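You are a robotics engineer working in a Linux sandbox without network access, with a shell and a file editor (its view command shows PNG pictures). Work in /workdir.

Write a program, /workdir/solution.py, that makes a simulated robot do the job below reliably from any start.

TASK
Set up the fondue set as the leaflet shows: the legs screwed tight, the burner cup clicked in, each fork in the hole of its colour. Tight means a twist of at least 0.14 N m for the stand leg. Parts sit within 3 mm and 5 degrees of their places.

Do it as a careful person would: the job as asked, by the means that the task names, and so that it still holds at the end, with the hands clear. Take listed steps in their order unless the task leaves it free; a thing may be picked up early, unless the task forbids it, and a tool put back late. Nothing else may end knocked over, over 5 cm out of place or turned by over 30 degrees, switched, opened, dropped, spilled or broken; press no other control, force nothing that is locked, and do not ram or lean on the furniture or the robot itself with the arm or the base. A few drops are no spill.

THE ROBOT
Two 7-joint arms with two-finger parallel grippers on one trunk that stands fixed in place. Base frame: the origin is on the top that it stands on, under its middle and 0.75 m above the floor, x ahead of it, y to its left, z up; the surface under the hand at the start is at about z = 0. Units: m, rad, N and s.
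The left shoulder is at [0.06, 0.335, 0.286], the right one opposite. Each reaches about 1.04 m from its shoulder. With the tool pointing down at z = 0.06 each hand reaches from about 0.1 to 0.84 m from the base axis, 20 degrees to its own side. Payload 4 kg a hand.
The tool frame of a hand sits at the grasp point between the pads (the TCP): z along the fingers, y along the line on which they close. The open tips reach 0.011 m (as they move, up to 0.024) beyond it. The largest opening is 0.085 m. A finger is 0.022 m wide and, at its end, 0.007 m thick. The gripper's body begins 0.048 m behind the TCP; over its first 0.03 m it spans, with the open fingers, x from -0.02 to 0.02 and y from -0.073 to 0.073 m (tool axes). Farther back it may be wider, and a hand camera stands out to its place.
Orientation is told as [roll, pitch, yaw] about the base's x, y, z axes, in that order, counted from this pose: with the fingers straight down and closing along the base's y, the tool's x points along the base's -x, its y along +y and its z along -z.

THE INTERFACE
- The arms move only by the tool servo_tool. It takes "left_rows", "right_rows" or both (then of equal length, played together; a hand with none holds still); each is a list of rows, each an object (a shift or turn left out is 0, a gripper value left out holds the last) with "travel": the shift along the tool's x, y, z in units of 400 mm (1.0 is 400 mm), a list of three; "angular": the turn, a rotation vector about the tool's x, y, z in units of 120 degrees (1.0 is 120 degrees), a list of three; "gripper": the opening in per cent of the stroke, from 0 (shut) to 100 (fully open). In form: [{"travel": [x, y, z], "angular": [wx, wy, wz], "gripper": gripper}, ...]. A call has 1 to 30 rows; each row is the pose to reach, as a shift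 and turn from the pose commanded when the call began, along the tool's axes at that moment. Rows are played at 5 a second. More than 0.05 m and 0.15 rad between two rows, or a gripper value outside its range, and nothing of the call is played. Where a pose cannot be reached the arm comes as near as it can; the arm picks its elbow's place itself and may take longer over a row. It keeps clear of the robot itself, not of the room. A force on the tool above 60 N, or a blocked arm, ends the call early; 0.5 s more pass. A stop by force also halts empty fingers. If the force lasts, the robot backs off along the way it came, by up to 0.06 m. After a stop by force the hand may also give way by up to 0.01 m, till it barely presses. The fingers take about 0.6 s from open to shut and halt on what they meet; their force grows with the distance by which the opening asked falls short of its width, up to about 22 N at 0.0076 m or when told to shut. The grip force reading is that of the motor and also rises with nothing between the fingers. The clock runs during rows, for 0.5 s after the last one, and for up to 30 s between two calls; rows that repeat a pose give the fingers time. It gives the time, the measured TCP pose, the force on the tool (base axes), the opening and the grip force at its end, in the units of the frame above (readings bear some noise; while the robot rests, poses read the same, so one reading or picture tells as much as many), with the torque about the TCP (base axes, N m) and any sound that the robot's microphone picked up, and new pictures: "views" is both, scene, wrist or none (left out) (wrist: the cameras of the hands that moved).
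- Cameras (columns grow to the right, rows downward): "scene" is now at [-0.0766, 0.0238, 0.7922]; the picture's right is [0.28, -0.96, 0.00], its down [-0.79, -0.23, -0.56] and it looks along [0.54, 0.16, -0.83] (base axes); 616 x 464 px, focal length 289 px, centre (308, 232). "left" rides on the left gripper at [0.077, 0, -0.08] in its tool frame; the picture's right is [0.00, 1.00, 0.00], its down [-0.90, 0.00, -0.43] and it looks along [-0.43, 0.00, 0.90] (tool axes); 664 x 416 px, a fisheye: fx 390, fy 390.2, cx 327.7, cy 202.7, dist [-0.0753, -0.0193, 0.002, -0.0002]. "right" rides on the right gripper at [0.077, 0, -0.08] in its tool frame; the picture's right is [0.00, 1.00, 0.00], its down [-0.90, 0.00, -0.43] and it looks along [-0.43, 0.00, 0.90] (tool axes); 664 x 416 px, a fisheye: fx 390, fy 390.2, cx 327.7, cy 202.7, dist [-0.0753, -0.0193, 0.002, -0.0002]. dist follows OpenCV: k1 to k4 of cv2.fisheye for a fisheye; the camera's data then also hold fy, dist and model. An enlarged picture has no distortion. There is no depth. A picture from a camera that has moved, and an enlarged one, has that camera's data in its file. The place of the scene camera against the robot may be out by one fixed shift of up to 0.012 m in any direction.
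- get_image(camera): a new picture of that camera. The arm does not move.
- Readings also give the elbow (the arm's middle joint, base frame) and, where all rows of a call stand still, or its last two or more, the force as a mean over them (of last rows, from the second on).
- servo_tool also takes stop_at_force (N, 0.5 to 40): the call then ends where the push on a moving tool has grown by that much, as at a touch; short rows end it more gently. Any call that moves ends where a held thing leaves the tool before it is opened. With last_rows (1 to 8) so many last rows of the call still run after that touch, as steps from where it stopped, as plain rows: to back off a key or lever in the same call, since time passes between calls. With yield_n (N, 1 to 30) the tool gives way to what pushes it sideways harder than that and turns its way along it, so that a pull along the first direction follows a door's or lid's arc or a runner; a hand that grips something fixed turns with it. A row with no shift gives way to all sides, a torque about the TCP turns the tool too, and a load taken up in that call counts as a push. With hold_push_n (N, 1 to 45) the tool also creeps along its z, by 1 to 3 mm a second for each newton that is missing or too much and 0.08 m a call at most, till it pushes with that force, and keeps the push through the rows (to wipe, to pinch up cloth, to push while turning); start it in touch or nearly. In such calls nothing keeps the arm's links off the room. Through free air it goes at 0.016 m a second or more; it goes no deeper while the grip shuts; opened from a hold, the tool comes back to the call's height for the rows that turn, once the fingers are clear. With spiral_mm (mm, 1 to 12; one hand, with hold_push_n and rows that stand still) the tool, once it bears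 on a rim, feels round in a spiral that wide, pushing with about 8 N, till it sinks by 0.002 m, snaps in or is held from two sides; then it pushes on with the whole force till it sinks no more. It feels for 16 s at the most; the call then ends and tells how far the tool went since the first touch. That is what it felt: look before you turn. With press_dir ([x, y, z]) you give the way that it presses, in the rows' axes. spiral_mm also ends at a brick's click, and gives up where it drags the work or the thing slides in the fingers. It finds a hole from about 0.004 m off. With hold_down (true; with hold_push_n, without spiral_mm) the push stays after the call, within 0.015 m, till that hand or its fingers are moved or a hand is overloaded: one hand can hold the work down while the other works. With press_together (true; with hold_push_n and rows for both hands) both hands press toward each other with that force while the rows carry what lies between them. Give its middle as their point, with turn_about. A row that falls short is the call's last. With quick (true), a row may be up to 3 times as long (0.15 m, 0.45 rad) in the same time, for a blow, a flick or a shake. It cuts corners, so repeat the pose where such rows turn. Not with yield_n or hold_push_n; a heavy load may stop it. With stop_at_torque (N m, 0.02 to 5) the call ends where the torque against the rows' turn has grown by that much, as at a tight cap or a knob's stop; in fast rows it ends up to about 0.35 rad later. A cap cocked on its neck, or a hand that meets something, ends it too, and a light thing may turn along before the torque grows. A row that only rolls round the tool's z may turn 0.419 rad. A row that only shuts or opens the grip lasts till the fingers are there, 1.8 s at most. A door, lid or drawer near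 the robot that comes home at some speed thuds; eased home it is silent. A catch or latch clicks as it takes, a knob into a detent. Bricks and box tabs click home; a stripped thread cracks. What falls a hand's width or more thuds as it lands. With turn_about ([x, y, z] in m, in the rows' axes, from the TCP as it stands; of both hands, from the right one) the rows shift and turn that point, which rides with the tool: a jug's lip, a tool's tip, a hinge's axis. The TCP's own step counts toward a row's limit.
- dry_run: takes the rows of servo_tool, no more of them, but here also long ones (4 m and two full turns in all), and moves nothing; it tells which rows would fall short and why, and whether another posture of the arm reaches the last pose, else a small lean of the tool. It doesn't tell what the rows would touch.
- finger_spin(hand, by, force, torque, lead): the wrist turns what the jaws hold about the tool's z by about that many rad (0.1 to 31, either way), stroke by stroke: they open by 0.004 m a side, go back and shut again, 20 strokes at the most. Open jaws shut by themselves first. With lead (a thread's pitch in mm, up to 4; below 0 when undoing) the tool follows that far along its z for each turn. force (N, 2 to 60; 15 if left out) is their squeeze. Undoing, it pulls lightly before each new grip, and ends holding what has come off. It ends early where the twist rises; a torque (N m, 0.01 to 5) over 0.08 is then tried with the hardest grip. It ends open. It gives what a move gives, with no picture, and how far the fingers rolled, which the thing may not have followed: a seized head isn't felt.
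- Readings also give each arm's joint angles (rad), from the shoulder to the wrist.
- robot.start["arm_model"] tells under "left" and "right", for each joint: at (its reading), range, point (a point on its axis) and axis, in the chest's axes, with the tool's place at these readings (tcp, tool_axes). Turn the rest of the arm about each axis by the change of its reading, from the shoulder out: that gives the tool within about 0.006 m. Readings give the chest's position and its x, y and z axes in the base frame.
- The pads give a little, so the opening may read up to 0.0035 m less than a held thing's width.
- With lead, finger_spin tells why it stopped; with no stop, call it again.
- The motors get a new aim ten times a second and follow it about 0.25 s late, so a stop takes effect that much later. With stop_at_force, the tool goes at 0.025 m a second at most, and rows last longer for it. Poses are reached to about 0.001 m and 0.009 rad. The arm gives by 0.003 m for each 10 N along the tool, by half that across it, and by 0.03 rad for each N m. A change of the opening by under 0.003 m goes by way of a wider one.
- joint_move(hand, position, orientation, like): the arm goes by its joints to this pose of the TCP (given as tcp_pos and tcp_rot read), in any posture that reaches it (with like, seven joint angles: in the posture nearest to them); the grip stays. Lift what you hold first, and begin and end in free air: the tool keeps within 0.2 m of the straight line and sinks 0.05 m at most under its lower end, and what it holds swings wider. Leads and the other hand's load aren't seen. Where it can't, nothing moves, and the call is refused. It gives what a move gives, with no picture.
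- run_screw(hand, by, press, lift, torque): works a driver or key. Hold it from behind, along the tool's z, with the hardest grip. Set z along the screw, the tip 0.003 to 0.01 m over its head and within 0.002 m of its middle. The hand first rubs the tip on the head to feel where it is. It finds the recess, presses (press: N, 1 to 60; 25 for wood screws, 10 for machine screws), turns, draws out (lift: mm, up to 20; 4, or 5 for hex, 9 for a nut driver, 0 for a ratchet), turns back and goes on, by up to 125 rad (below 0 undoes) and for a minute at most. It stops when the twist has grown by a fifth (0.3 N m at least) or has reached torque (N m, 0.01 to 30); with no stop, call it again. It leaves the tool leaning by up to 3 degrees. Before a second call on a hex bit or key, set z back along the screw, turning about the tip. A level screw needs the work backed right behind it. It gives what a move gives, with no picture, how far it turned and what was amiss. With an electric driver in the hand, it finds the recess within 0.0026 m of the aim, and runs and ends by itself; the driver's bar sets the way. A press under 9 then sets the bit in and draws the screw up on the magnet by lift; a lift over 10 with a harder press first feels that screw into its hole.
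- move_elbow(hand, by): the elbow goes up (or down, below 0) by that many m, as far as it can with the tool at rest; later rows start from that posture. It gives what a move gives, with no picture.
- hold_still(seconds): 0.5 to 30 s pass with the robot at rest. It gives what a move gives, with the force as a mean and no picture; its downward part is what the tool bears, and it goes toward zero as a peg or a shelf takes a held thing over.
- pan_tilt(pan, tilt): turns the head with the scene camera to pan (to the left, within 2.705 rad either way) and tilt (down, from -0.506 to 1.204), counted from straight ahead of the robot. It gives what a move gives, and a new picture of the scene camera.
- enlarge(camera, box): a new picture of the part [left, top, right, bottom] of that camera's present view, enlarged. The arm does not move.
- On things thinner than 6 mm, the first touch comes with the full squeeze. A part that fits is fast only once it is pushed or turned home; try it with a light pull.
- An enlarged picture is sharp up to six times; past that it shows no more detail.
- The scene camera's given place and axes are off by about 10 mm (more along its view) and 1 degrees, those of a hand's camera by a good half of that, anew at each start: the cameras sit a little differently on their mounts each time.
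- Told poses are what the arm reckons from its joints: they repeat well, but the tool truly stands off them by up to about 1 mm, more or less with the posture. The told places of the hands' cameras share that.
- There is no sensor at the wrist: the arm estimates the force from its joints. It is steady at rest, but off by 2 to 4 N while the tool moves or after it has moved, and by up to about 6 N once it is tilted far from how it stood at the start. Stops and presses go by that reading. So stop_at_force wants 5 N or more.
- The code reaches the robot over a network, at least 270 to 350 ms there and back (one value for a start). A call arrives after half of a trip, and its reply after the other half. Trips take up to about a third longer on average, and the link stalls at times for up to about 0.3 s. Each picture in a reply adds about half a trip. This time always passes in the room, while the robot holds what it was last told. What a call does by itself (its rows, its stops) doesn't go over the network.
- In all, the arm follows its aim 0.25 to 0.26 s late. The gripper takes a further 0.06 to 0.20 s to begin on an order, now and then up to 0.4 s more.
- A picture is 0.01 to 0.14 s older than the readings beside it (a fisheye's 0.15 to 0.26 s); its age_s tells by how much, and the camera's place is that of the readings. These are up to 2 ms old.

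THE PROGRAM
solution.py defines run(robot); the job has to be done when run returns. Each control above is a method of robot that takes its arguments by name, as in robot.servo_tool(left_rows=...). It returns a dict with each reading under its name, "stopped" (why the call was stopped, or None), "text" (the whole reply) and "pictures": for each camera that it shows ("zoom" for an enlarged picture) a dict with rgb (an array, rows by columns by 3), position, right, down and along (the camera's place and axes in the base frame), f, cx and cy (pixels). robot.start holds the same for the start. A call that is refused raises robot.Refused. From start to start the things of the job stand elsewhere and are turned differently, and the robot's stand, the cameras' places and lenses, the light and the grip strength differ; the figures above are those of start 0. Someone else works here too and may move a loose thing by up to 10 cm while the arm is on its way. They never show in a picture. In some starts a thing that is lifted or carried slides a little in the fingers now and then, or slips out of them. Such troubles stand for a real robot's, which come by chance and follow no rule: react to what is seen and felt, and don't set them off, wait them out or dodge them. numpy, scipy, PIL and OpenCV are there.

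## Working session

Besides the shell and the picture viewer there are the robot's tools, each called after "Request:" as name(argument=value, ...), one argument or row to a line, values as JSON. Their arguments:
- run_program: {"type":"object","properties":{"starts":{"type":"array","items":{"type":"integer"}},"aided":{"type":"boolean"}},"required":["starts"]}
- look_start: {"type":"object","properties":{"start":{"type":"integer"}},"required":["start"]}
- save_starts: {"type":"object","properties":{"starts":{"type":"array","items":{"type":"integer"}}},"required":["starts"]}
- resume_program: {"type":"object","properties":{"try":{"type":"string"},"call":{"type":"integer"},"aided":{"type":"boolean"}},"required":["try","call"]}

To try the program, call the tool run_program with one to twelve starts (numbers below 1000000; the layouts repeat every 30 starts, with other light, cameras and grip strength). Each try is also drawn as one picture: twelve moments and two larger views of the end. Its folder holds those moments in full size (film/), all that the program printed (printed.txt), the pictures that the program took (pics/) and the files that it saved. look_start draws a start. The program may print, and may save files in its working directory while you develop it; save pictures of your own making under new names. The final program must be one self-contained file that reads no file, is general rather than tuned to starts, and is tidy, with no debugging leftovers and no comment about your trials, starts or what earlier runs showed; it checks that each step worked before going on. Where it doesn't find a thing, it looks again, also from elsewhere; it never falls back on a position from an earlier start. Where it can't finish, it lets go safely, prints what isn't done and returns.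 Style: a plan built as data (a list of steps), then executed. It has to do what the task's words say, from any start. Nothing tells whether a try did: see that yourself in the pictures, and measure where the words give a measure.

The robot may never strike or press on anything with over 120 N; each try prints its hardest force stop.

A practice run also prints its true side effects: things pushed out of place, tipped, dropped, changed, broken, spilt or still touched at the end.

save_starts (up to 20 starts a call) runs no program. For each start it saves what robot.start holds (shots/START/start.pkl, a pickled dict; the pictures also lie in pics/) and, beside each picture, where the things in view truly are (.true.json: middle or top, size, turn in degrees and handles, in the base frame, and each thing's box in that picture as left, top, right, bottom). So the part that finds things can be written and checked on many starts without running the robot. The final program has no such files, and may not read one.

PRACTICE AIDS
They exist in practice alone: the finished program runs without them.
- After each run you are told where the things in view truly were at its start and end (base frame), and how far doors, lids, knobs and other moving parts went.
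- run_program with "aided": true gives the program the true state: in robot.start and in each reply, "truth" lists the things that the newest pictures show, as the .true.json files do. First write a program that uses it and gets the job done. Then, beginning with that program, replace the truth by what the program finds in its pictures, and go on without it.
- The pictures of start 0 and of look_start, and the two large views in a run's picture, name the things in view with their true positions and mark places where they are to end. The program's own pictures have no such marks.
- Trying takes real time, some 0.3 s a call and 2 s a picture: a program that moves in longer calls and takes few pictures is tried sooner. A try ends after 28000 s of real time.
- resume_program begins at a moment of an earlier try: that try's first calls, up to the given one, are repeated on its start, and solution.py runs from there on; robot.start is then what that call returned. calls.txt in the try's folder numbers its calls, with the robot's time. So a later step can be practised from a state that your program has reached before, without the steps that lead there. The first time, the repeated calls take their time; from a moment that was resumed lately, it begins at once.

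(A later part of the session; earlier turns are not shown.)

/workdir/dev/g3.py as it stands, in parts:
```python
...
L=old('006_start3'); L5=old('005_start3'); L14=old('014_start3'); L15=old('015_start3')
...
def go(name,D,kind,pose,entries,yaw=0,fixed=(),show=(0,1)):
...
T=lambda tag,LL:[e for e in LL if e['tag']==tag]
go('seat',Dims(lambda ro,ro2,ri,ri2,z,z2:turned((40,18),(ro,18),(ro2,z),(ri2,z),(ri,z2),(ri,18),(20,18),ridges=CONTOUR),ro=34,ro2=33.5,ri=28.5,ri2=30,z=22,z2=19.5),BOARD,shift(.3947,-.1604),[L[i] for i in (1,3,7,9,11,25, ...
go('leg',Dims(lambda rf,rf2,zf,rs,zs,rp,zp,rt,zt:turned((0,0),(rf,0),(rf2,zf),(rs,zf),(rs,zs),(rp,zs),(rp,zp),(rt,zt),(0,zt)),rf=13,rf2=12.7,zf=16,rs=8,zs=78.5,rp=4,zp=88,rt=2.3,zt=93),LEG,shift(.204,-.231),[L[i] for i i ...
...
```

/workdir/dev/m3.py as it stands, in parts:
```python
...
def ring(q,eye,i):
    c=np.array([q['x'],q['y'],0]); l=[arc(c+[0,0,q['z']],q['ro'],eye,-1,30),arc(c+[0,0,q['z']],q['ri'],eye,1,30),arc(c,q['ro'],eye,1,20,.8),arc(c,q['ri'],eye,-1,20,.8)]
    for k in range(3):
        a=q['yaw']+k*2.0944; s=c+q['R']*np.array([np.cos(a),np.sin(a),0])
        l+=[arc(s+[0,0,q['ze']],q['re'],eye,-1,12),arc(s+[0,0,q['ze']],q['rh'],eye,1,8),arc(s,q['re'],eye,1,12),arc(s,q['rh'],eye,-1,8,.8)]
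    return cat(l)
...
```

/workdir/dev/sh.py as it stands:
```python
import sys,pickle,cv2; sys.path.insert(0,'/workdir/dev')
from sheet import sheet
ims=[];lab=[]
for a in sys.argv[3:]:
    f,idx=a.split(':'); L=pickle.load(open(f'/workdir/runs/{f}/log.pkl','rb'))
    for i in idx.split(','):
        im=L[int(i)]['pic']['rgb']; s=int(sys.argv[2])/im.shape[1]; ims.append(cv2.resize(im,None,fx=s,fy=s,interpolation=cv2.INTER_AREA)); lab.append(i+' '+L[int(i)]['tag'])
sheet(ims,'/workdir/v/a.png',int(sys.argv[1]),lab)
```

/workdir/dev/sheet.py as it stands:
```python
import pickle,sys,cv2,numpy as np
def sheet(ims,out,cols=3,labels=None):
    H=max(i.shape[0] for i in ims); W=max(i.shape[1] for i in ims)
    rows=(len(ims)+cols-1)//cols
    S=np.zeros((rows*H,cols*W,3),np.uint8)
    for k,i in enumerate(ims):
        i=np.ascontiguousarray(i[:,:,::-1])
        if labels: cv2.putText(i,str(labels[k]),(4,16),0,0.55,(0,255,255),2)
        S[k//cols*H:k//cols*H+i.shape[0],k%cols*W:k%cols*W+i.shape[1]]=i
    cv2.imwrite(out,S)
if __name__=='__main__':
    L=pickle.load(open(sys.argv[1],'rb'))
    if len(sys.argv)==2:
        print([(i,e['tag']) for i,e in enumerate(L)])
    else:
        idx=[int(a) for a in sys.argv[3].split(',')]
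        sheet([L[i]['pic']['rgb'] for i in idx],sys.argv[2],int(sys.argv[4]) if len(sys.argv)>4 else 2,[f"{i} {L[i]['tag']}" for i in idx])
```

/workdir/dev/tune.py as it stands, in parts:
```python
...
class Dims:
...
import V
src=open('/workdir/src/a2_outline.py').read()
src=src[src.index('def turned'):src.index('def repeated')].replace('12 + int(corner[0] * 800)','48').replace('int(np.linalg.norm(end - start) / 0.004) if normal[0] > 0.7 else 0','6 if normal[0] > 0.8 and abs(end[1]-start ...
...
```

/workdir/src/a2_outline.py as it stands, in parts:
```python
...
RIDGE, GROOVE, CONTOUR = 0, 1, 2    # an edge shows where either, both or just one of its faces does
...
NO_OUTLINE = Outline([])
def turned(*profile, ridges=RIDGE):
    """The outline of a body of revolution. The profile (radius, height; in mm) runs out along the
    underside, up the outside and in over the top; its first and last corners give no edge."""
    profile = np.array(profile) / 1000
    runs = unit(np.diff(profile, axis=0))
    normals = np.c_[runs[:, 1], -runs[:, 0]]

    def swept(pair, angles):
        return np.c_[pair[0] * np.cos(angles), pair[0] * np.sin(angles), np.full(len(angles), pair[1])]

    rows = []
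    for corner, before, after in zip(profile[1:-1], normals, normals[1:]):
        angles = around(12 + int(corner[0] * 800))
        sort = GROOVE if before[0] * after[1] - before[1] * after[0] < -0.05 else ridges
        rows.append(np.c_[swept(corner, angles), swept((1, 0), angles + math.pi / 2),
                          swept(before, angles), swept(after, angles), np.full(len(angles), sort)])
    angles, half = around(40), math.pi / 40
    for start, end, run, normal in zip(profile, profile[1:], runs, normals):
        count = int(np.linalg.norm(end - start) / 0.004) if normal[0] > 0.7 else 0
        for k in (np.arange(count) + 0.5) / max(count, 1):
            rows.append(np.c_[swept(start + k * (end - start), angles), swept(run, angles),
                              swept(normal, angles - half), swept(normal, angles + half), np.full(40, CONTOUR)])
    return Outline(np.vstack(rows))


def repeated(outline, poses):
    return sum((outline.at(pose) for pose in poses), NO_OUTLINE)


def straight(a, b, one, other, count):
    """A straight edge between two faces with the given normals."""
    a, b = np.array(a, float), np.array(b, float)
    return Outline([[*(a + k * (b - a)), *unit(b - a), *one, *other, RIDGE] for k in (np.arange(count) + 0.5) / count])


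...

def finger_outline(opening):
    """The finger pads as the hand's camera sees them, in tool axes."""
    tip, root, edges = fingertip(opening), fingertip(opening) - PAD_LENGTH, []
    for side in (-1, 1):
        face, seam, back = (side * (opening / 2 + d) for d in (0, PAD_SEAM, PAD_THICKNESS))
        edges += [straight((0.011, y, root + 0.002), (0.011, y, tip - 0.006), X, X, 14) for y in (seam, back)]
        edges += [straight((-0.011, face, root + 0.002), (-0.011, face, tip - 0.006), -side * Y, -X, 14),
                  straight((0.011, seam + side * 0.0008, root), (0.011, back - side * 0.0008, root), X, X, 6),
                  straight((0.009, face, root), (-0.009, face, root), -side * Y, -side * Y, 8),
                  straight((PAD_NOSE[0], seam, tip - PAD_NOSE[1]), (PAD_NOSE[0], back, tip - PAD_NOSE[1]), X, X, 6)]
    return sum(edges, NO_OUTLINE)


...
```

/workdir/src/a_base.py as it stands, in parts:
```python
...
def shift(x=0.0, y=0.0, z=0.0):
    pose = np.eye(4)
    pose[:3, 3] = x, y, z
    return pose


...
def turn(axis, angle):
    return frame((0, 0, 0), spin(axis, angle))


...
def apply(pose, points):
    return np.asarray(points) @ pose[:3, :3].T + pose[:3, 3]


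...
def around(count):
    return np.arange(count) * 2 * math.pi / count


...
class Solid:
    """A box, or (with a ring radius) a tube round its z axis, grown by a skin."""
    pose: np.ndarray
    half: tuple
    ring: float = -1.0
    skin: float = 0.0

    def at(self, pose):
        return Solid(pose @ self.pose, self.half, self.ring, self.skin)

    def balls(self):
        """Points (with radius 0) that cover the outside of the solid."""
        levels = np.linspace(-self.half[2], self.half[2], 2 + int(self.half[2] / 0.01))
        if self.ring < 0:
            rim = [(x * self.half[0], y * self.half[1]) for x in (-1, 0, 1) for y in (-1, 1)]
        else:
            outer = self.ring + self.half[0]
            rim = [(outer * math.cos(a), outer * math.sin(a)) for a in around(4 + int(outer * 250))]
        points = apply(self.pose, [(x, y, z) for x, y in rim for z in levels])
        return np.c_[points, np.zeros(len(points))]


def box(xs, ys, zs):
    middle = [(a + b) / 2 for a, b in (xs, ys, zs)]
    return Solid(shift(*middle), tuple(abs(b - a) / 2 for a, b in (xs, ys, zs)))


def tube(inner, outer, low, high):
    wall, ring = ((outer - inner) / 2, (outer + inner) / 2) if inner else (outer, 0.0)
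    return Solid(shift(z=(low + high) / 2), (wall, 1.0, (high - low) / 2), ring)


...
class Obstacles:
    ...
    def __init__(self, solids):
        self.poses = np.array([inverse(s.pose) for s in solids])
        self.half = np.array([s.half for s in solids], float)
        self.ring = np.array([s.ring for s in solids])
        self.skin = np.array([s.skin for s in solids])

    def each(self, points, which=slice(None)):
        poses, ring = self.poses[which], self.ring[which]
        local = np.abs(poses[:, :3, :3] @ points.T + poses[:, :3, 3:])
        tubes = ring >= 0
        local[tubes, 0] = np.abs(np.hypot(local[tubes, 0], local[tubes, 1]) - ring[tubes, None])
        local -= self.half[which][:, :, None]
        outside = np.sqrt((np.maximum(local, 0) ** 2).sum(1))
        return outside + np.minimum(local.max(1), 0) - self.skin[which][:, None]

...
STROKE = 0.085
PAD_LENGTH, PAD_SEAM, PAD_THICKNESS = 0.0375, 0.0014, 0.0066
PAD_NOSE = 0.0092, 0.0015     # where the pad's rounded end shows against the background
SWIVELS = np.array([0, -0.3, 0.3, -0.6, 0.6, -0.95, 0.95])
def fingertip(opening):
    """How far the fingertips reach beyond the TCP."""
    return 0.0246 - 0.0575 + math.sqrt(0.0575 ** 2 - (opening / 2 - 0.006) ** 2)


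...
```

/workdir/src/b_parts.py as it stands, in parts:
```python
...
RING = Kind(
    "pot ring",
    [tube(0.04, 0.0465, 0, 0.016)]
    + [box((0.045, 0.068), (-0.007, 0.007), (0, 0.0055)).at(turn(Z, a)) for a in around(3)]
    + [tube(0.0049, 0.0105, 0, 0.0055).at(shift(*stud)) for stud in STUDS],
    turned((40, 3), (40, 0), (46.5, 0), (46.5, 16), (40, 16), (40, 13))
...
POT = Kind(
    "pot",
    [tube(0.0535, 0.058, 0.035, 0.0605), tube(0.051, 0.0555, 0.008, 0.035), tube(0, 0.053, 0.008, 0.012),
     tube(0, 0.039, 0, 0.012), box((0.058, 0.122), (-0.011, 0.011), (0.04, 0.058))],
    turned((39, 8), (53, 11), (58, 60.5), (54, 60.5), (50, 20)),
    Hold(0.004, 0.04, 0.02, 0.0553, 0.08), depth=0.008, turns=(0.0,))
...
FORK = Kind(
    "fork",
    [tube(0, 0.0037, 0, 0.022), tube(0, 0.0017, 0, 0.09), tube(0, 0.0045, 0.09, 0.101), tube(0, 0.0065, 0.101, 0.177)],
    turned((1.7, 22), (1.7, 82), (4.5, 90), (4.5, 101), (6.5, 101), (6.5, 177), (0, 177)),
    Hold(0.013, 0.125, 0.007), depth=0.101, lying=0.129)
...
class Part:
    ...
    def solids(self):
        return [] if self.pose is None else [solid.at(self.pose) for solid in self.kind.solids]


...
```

View /workdir/v/a.png

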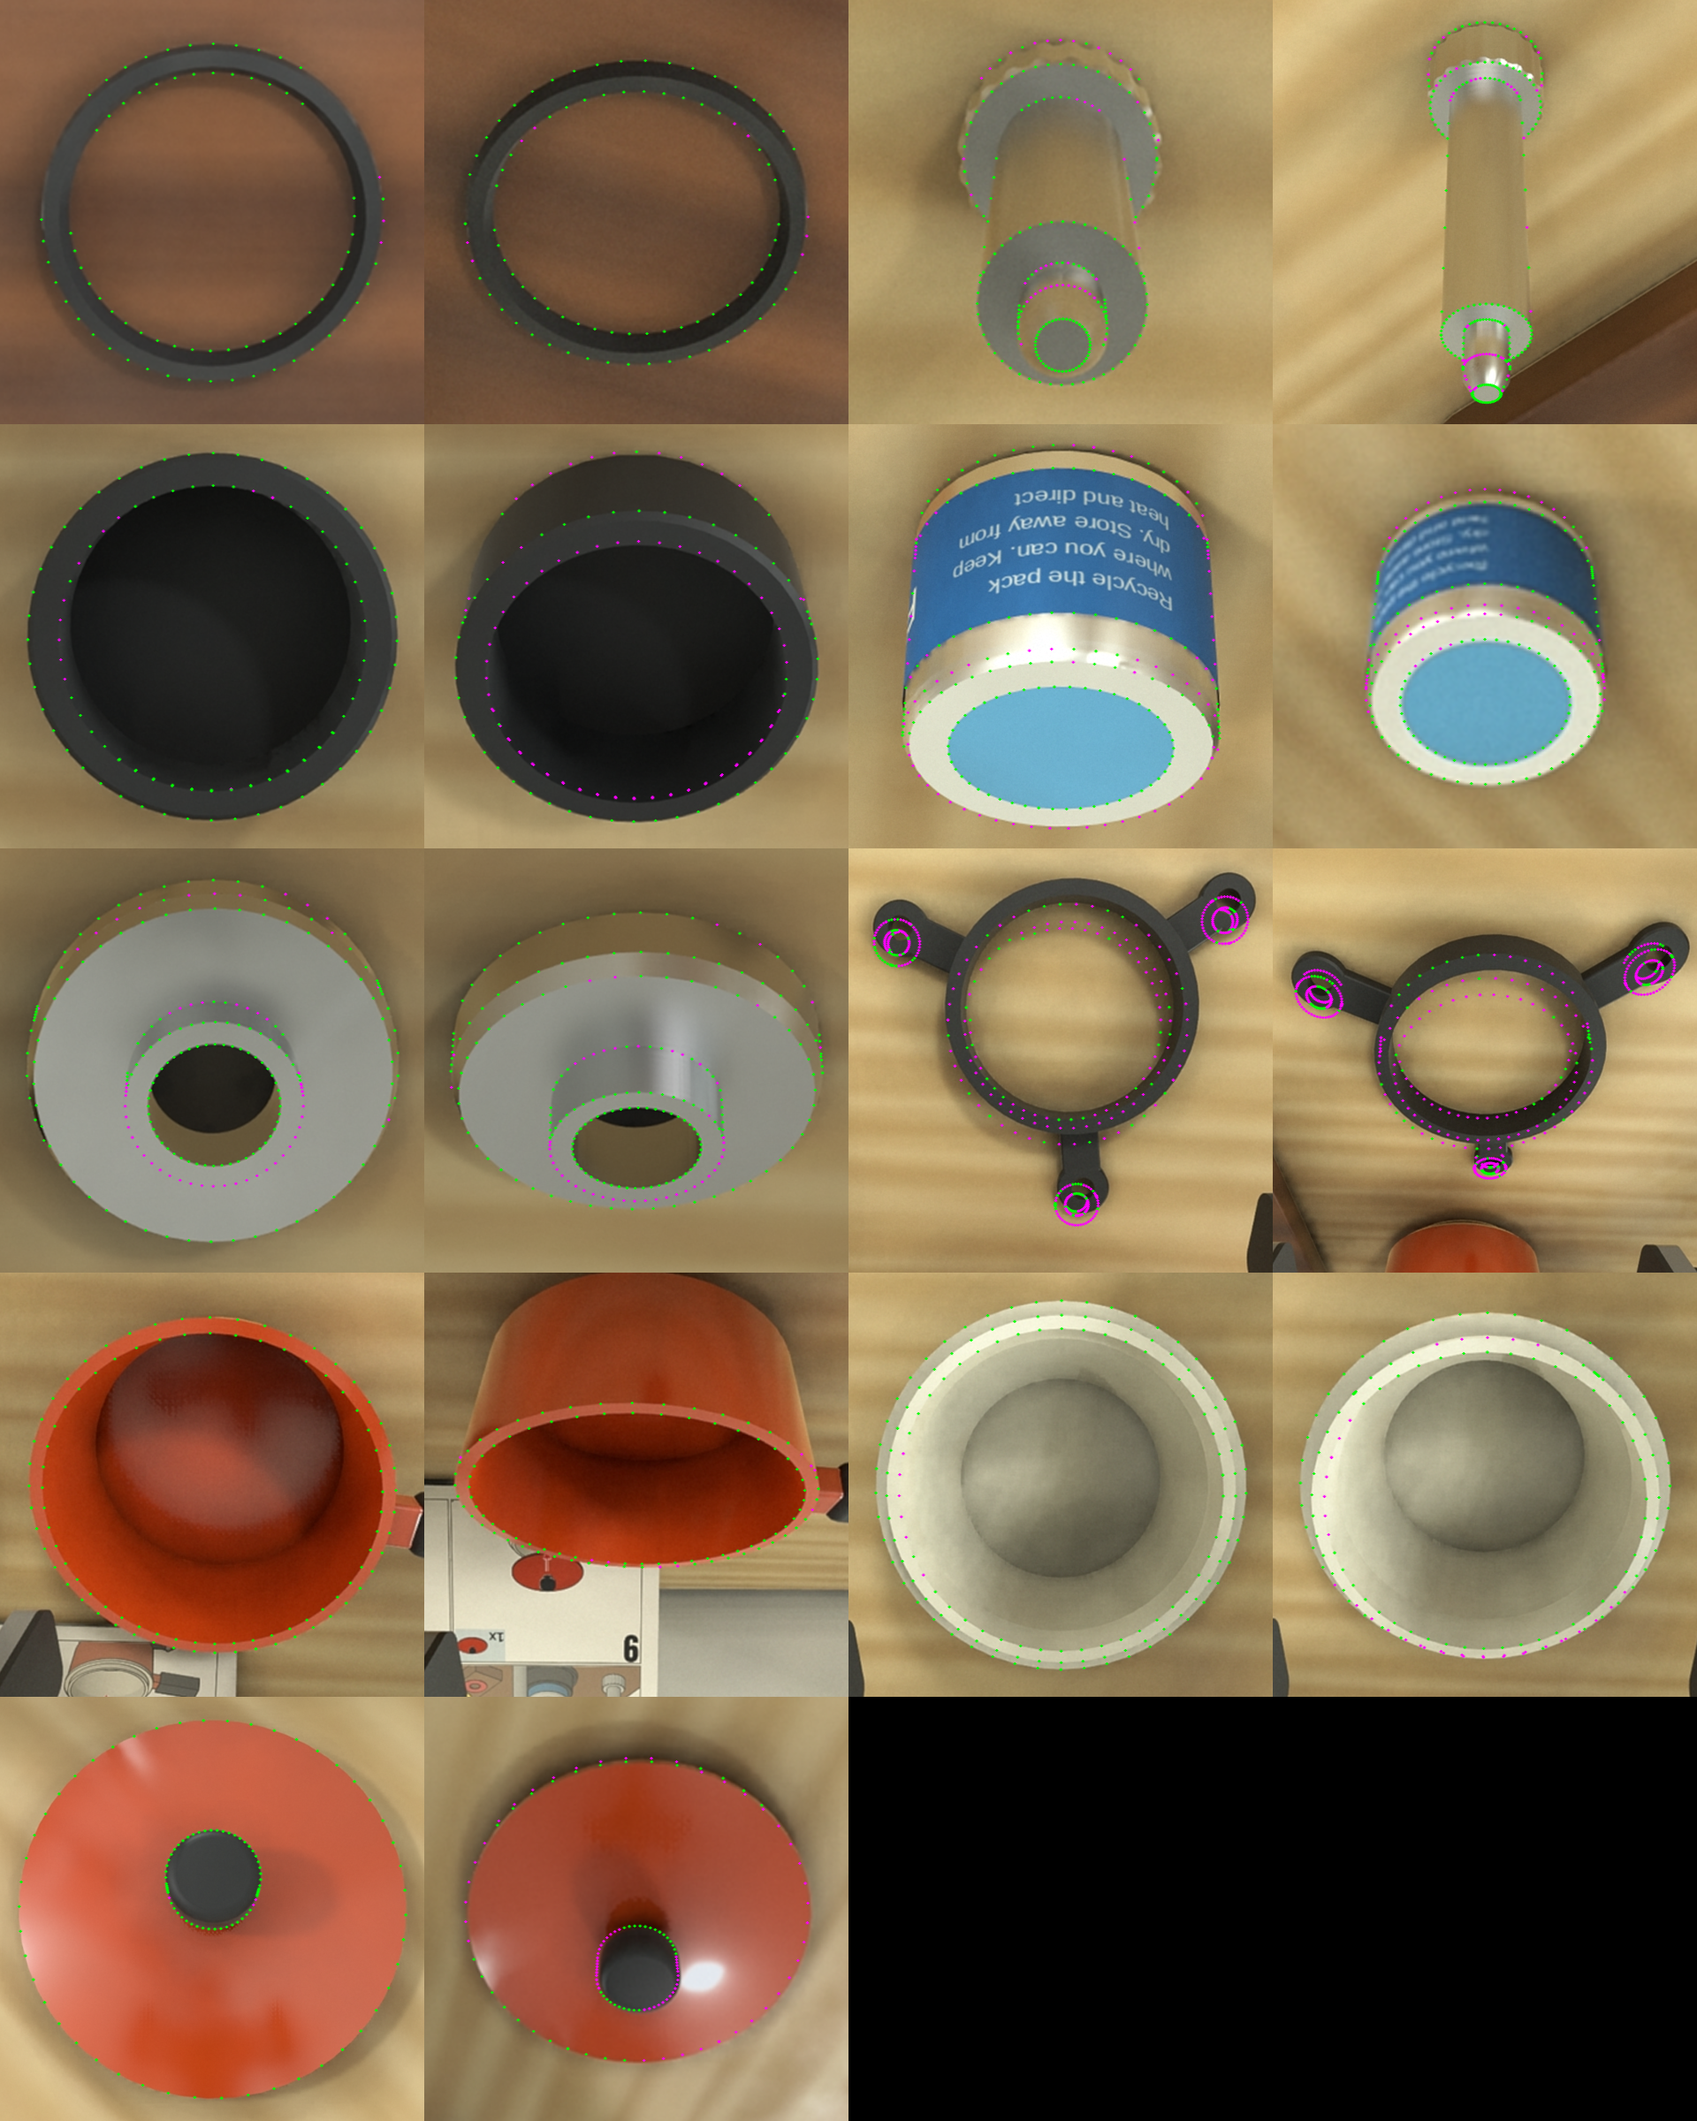

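```bash
cd /workdir/dev && python3 - <<'E'
s=open('g3.py').read()
head=s[:s.index("go('seat'")]
open('g4.py','w').write(head+'''
go('ring',Dims(lambda ri,ro,ri2,ro2,z,rh,re,ze,R:turned((ri,3),(ri,0),(ro,0),(ro2,z),(ri2,z),(ri2,z-3))+repeated(turned((rh,3),(rh,0),(re,0),(re,ze),(rh,ze),(rh,3),ridges=CONTOUR),[turn(Z,a)@shift(R/1e3) for a in around(3)]),ri=40,ro=46.5,ri2=40,ro2=46.5,z=16,rh=4.9,re=10.5,ze=5.5,R=75),RING,shift(.2686,.0604)@turn(Z,.087),[L5[5],L5[7]]+T('pot ring look',L15),yaw=.1,show=(0,1,2))
def handle(x0,x1,w,z0,z1,x2):
    x0,x1,w,z0,z1,x2=np.array([x0,x1,w,z0,z1,x2])/1e3
    o=turned((39,8),(53,11),(58,61),(53.9,61),(50,20))
    o=o+repeated(turned((0,0),(w*1e3,0),(w*1e3,(x1-x0)*1e3),(0,(x1-x0)*1e3),ridges=CONTOUR),[shift(x0,0,z0)@turn(Y,np.pi/2-(z1-z0)/(x1-x0))])
    return o
go('pot',Dims(handle,x0=68,x1=121,w=11,z0=50,z1=50,x2=0,spread=3),POT,shift(.4515,.049)@turn(Z,1.43),[L5[1],L5[3]]+T('fondue pot look',L15),yaw=.1,show=(0,1,2))
sheet(ims,'../v/a.png',3)
print([(i,e['tag']) for i,e in enumerate(L15)])
''')
E
python3 g4.py
```

```text
ring [268.45  59.89   0.  ] [(0.83, [-0.3, 0.1]), (0.77, [0.1, 0.1]), (0.78, [0.0, -0.8])]
    ri=40.05 ro=46.35 ri2=40.42 ro2=48.98 z=15.68 rh=4.69 re=10.86 ze=5.15 R=75.07
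pot [450.86  49.19   0.  ] [(0.94, [-0.0, -0.0]), (0.86, [0.2, 0.0]), (0.72, [-0.1, -0.1])]
    x0=70.63 x1=117.02 w=11.31 z0=48.78 z1=49.46 x2=0.00
[(0, 'pot ring look'), (1, 'pot ring gripped'), (2, 'pot ring lifted'), (3, 'pot ring over'), (4, 'pot ring scene'), (5, 'pot ring near'), (6, 'pot ring left'), (7, 'fondue pot look'), (8, 'fondue pot gripped'), (9, 'fondue pot lifted'), (10, 'fondue pot over'), (11, 'fondue pot scene'), (12, 'fondue pot near'), (13, 'fondue pot left'), (14, 'dip crock look'), (15, 'dip crock gripped'), (16, 'dip crock lifted'), (17, 'dip crock over'), (18, 'dip crock near'), (19, 'dip crock left'), (20, 'fondue lid look'), (21, 'fondue lid gripped'), (22, 'fondue lid lifted'), (23, 'fondue lid over'), (24, 'fondue lid near'), (25, 'fondue lid left'), (26, 'red fondue fork look'), (27, 'red fondue fork gripped'), (28, 'red fondue fork lifted'), (29, 'red fondue fork over'), (30, 'red fondue fork scene'), (31, 'red fondue fork near'), (32, 'red fondue fork left'), (33, 'yellow fondue fork look'), (34, 'yellow fondue fork gripped'), (35, 'yellow fondue fork lifted'), (36, 'yellow fondue fork over'), (37, 'yellow fondue fork scene'), (38, 'yellow fondue fork near'), (39, 'yellow fondue fork left')]
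```

View /workdir/v/a.png

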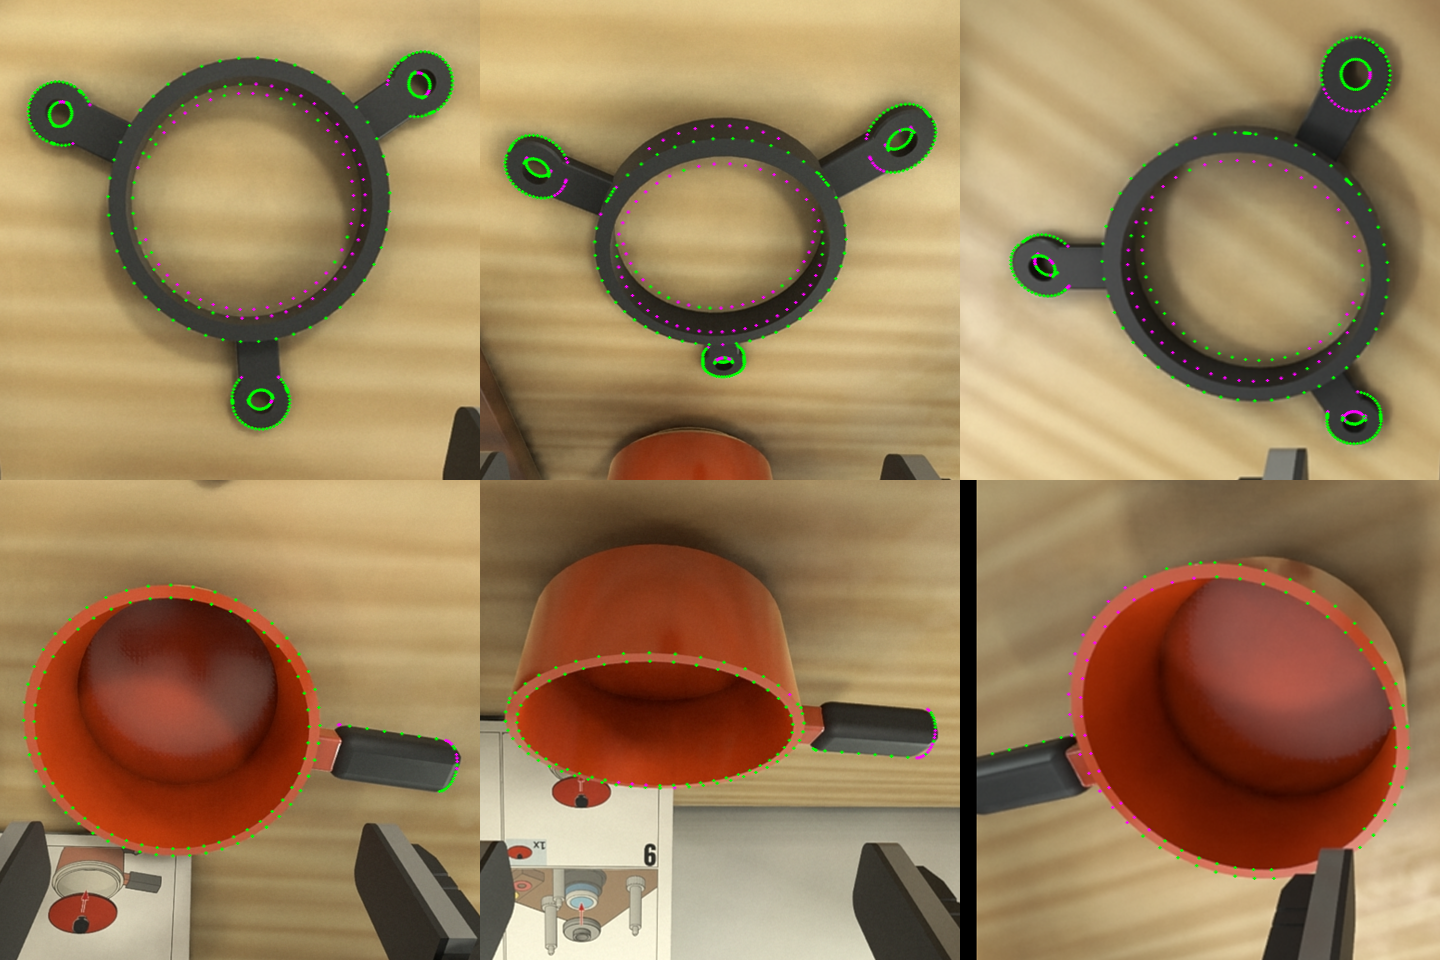

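```bash
cd /workdir && python3 - <<'E'
s=open('src/a_base.py').read()
s=s.replace('''    """A box, or (with a ring radius) a tube round its z axis, grown by a skin."""
    pose: np.ndarray
    half: tuple
    ring: float = -1.0
    skin: float = 0.0

    def at(self, pose):
        return Solid(pose @ self.pose, self.half, self.ring, self.skin)

    def balls(self):
        """Points (with radius 0) that cover the outside of the solid."""
        levels = np.linspace(-self.half[2], self.half[2], 2 + int(self.half[2] / 0.01))
        if self.ring < 0:
            rim = [(x * self.half[0], y * self.half[1]) for x in (-1, 0, 1) for y in (-1, 1)]
        else:
            outer = self.ring + self.half[0]
            rim = [(outer * math.cos(a), outer * math.sin(a)) for a in around(4 + int(outer * 250))]
        points = apply(self.pose, [(x, y, z) for x, y in rim for z in levels])
        return np.c_[points, np.zeros(len(points))]
''','''    """A box, or (with a ring radius) a tube that may flare along its z axis, grown by a skin."""
    pose: np.ndarray
    half: tuple
    ring: float = -1.0
    flare: float = 0.0
    skin: float = 0.0

    def at(self, pose):
        return Solid(pose @ self.pose, self.half, self.ring, self.flare, self.skin)

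    def balls(self):
        """Points (with radius 0) that cover the outside of the solid."""
        points = []
        for z in np.linspace(-self.half[2], self.half[2], 2 + int(self.half[2] / 0.01)):
            if self.ring < 0:
                points += [(x * self.half[0], y * self.half[1], z) for x in (-1, 0, 1) for y in (-1, 1)]
            else:
                outer = self.ring + self.half[0] + self.flare * z
                points += [(outer * math.cos(a), outer * math.sin(a), z) for a in around(4 + int(outer * 250))]
        return np.c_[apply(self.pose, points), np.zeros(len(points))]
''')
s=s.replace('''def tube(inner, outer, low, high):
''','''def tube(inner, outer, low, high, flare=0.0):
''').replace("(wall, 1.0, (high - low) / 2), ring)","(wall, 1.0, (high - low) / 2), ring, flare)")
s=s.replace('''        self.ring = np.array([s.ring for s in solids])
        self.skin = np.array([s.skin for s in solids])
''','''        self.ring, self.flare, self.skin = np.array([(s.ring, s.flare, s.skin) for s in solids]).T
''')
s=s.replace('''        local = np.abs(poses[:, :3, :3] @ points.T + poses[:, :3, 3:])
        tubes = ring >= 0
        local[tubes, 0] = np.abs(np.hypot(local[tubes, 0], local[tubes, 1]) - ring[tubes, None])
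        local -= self.half[which][:, :, None]
''','''        local = poses[:, :3, :3] @ points.T + poses[:, :3, 3:]
        tubes = ring >= 0
        x, y, z = local[tubes].transpose(1, 0, 2)
        local[tubes, 0] = np.hypot(x, y) - ring[tubes, None] - self.flare[which][tubes, None] * z
        local = np.abs(local) - self.half[which][:, :, None]
''')
open('src/a_base.py','w').write(s)
s=open('src/a2_outline.py').read()
s=s.replace('''        sort = GROOVE if before[0] * after[1] - before[1] * after[0] < -0.05 else ridges
''','''        bend = before[0] * after[1] - before[1] * after[0]
        sort = GROOVE if bend < -0.05 else CONTOUR if 0.05 < bend < 0.5 else ridges
''')
s=s.replace('''def straight(a, b, one, other, count):''','''def straight(a, b, one, other, count, sort=RIDGE):''').replace('''*one, *other, RIDGE] for k in''','''*one, *other, sort] for k in''')
s=s.replace('''def finger_outline''','''def bar(xs, ys, zs):
    """The contours along the sides of a bar that runs along x."""
    return sum((straight((xs[0], y, z), (xs[1], y, z), a * Y, b * Z, 2 + int(250 * (xs[1] - xs[0])), CONTOUR)
                for y, a in zip(ys, (-1, 1)) for z, b in zip(zs, (-1, 1))), NO_OUTLINE)


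def finger_outline''')
open('src/a2_outline.py','w').write(s)
s=open('src/a_base.py').read()
s=s.replace("PAD_LENGTH, PAD_SEAM, PAD_THICKNESS = 0.0375, 0.0014, 0.0066","PAD_LENGTH, PAD_SEAM, PAD_THICKNESS = 0.0378, 0.0015, 0.0066").replace("PAD_NOSE = 0.0092, 0.0015 ","PAD_NOSE = 0.0092, 0.0014 ").replace("return 0.0246 - 0.0575","return 0.0245 - 0.0575")
open('src/a_base.py','w').write(s)
E
cd dev && python3 - <<'E'
s=open('g3.py').read()
head=s[:s.index("go('seat'")]
open('g4.py','w').write(head+'''
RING.solids[0]=tube(.043,.0485,0,.016); RING.solids[1:4]=[box((0.045, 0.068), (-0.0065, 0.0065), (0.0005, 0.005)).at(turn(Z, a)) for a in around(3)]
go('ring',Dims(lambda ri,ro,ri2,ro2,z,rh,re,ze,w,z0,z1:turned((ri,3),(ri,0),(ro,0),(ro2,z),(ri2,z),(ri2,z-3),ridges=CONTOUR)+repeated(turned((rh,3),(rh,0),(re,0),(re,ze),(rh,ze),(rh,3),ridges=CONTOUR).at(shift(.075))+bar((.051,.065),(-w/1e3,w/1e3),(z0/1e3,z1/1e3)),[turn(Z,a) for a in around(3)]),ri=42.5,ro=49,ri2=42.5,ro2=49,z=16,rh=4.7,re=10.9,ze=5.2,w=7,z0=0,z1=5),RING,shift(.2686,.0604)@turn(Z,.087),[L5[5],L5[7]]+T('pot ring look',L15),yaw=.1,show=(0,1,2))
POT.solids=[tube(.0515,.055,.011,.061,.1),box((.058,.12),(-.008,.008),(.045,.053))]
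def handle(rb,zb,w,z0,z1):
    return turned((39,8),(rb,zb),(58,61),(53.9,61),(50,20))+bar((.072,.115),(-w/1e3,w/1e3),(z0/1e3,z1/1e3))
go('pot',Dims(handle,rb=53,zb=11,w=10.5,z0=44,z1=54,spread=3),POT,shift(.4515,.049)@turn(Z,1.43),[L5[1],L5[3]]+T('fondue pot look',L15),yaw=.1,show=(0,1,2))
def fork(rs,z1,z2,rf,z3,rh,z4,t0,t1):
    return turned((rs,24),(rs,z1),(rf,z2),(rf,z3),(rh,z3),(rh,z4),(0,z4+1))
for y in (-.504,-.472):
  go('fork',Dims(fork,rs=1.7,z1=82,z2=90,rf=4.5,z3=101,rh=6.5,z4=176,t0=1,t1=1),FORK,shift(.448,y,.022)@turn(Z,np.radians(-89))@turn(X,-np.pi/2)@shift(z=-.0885),[L[13],L[15]],yaw=.1,fixed=['z3'],show=(0,1))
sheet(ims,'../v/a.png',4)
''')
E
python3 g4.py
```

```text
ring [268.47  59.95   0.  ] [(0.94, [-0.3, 0.1]), (0.9, [0.0, -0.0]), (0.86, [-0.0, -0.9])]
    ri=42.91 ro=49.03 ri2=43.00 ro2=48.93 z=15.83 rh=4.70 re=10.87 ze=5.25 w=7.96 z0=0.62 z1=5.03
pot [450.85  49.19   0.  ] [(0.99, [0.0, -0.0]), (0.97, [0.1, 0.1]), (0.8, [-0.2, -0.1])]
    rb=54.18 zb=13.04 w=9.54 z0=42.18 z1=56.46
fork [ 359.58 -504.83   22.  ] [(0.87, [0.1, -0.1]), (0.87, [-0.2, 0.0])]
    rs=1.82 z1=82.04 z2=89.34 rf=4.19 z3=101.00 rh=6.28 z4=174.27 t0=1.00 t1=1.00
fork [ 359.12 -472.57   22.  ] [(0.89, [0.1, -0.0]), (0.85, [-0.1, 0.0])]
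    rs=1.76 z1=82.02 z2=89.67 rf=4.20 z3=101.00 rh=6.20 z4=174.43 t0=1.00 t1=1.00
```

View /workdir/v/a.png

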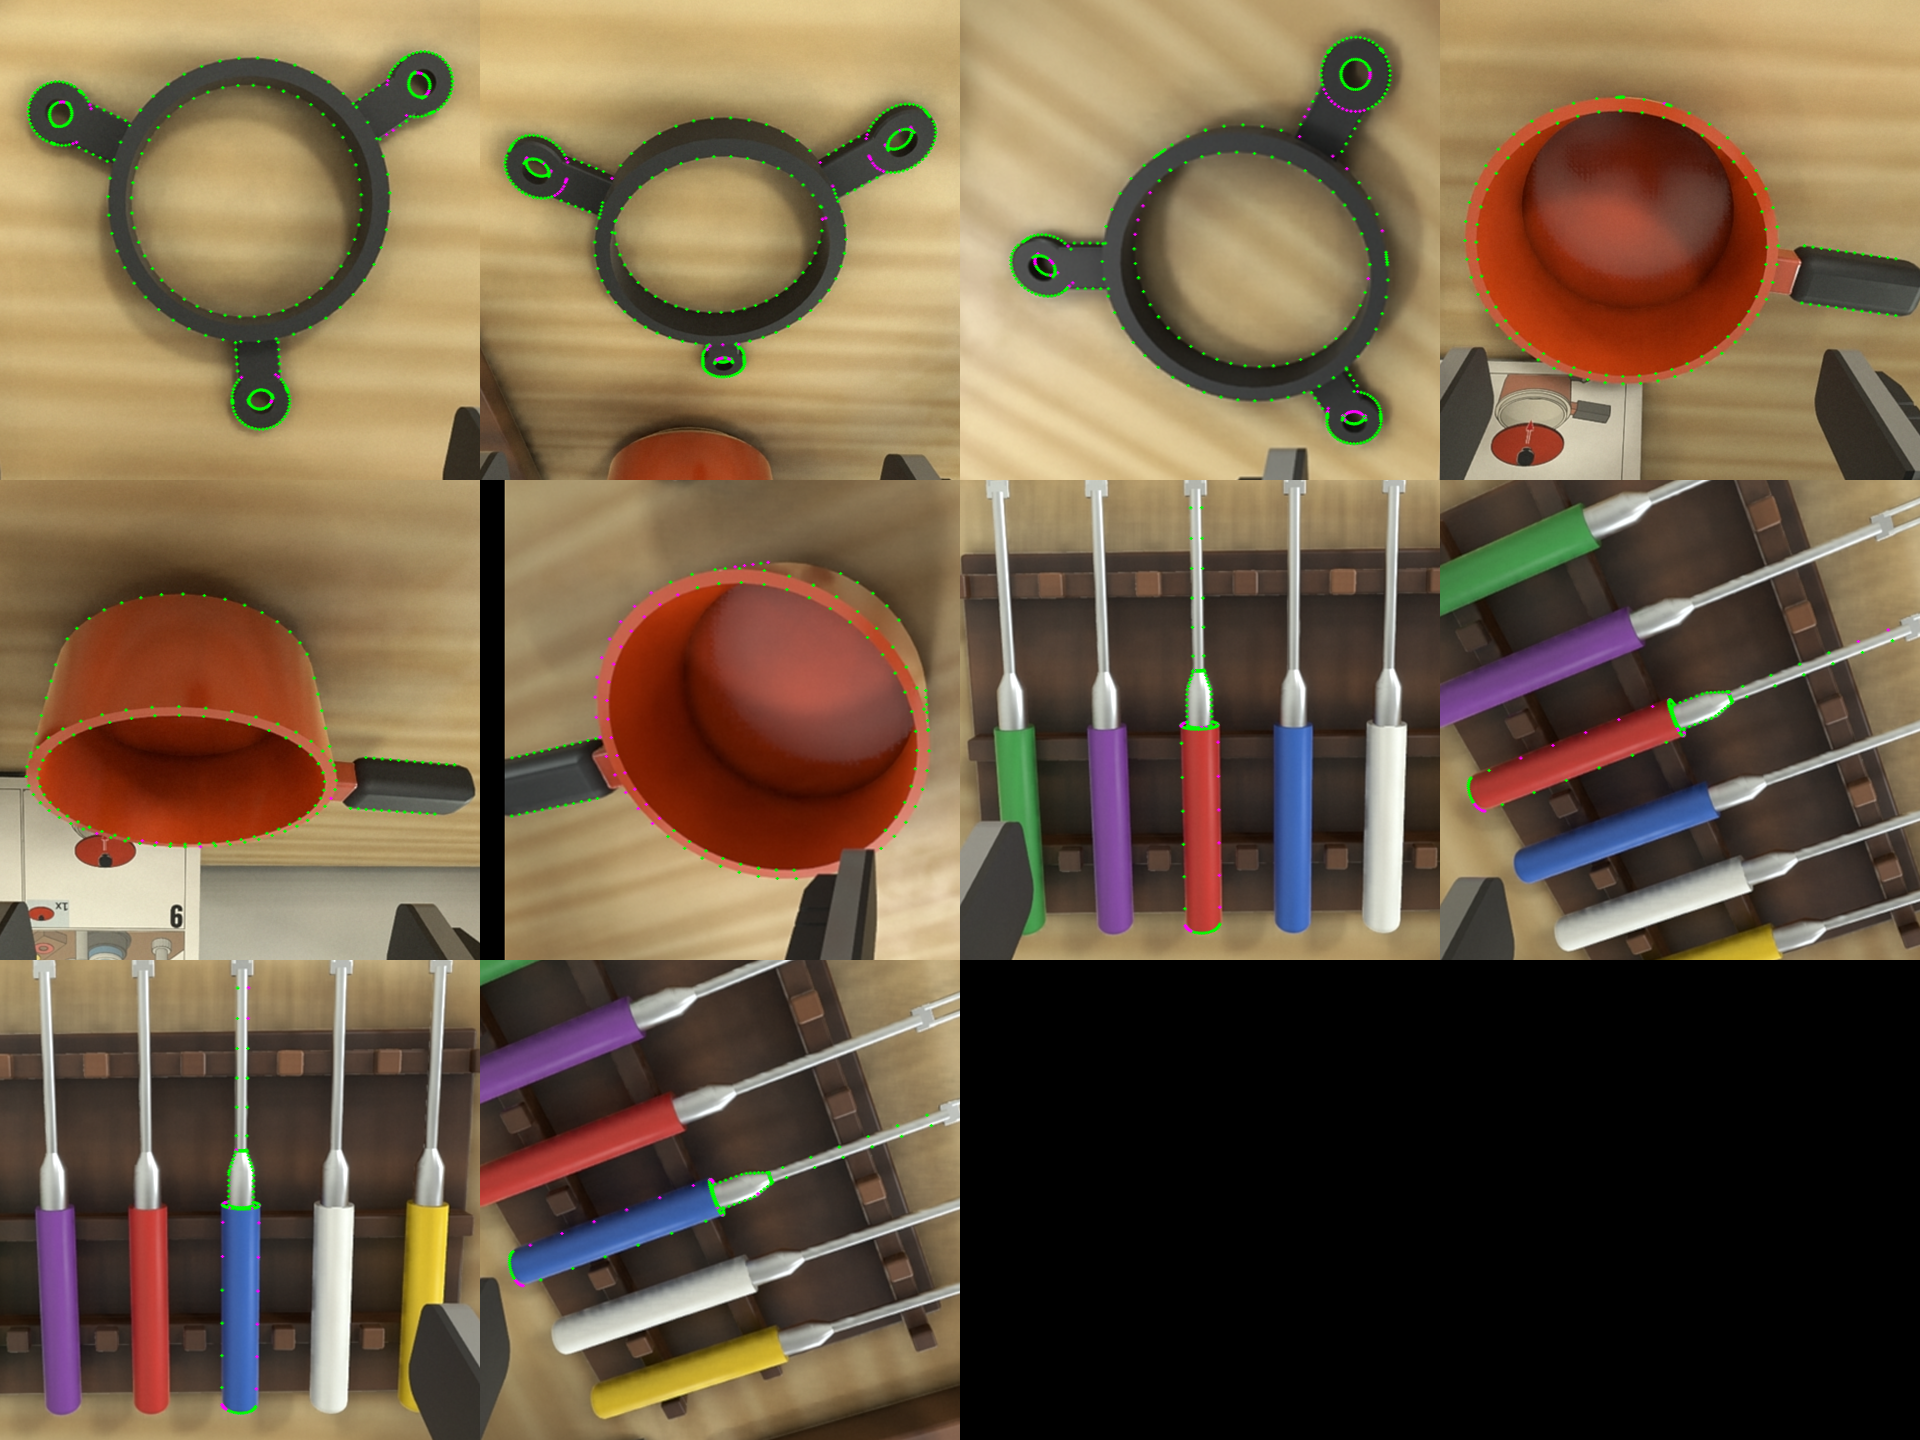

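```bash
cd /workdir && grep -l leaflet shots/*/pics/*.true.json | wc -l; python3 - <<'E'
import json,glob,pickle
for f in sorted(glob.glob('/workdir/shots/*/pics/*.true.json')):
    for t in json.load(open(f))['things']:
        if t['name'] in('leaflet','fondue base') or 'rack' in t['name']: print(f[15:25],t)
L=pickle.load(open('runs/005_start3/log.pkl','rb')); print([(i,e['tag']) for i,e in enumerate(L)])
for run in ('014_start3','015_start3'):
  seen=set()
  for e in pickle.load(open(f'runs/{run}/log.pkl','rb')):
    for t in e['own'].get('truth',[]):
        if t['name'] not in seen and ('leaf' in t['name'] or 'base' in t['name'] or 'rack' in t['name']): seen.add(t['name']); print(t)
E
python3 dev/sh.py 2 664 005_start3:21,23,25,27
```

```text
0
[(0, 'pot_full'), (1, 'pot'), (2, 'pot_full'), (3, 'pot'), (4, 'ring_full'), (5, 'ring'), (6, 'ring_full'), (7, 'ring'), (8, 'crock_full'), (9, 'crock'), (10, 'crock_full'), (11, 'crock'), (12, 'cup_full'), (13, 'cup'), (14, 'cup_full'), (15, 'cup'), (16, 'damper_full'), (17, 'damper'), (18, 'damper_full'), (19, 'damper'), (20, 'fork_full'), (21, 'fork'), (22, 'fork_full'), (23, 'fork'), (24, 'scene'), (25, 's_leg'), (26, 's_tin'), (27, 's_lid'), (28, 's_board'), (29, 's_leaf'), (30, 's_leaf2'), (31, 'leaf_full'), (32, 'leaf0'), (33, 'leaf1'), (34, 'leaf2')]
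```

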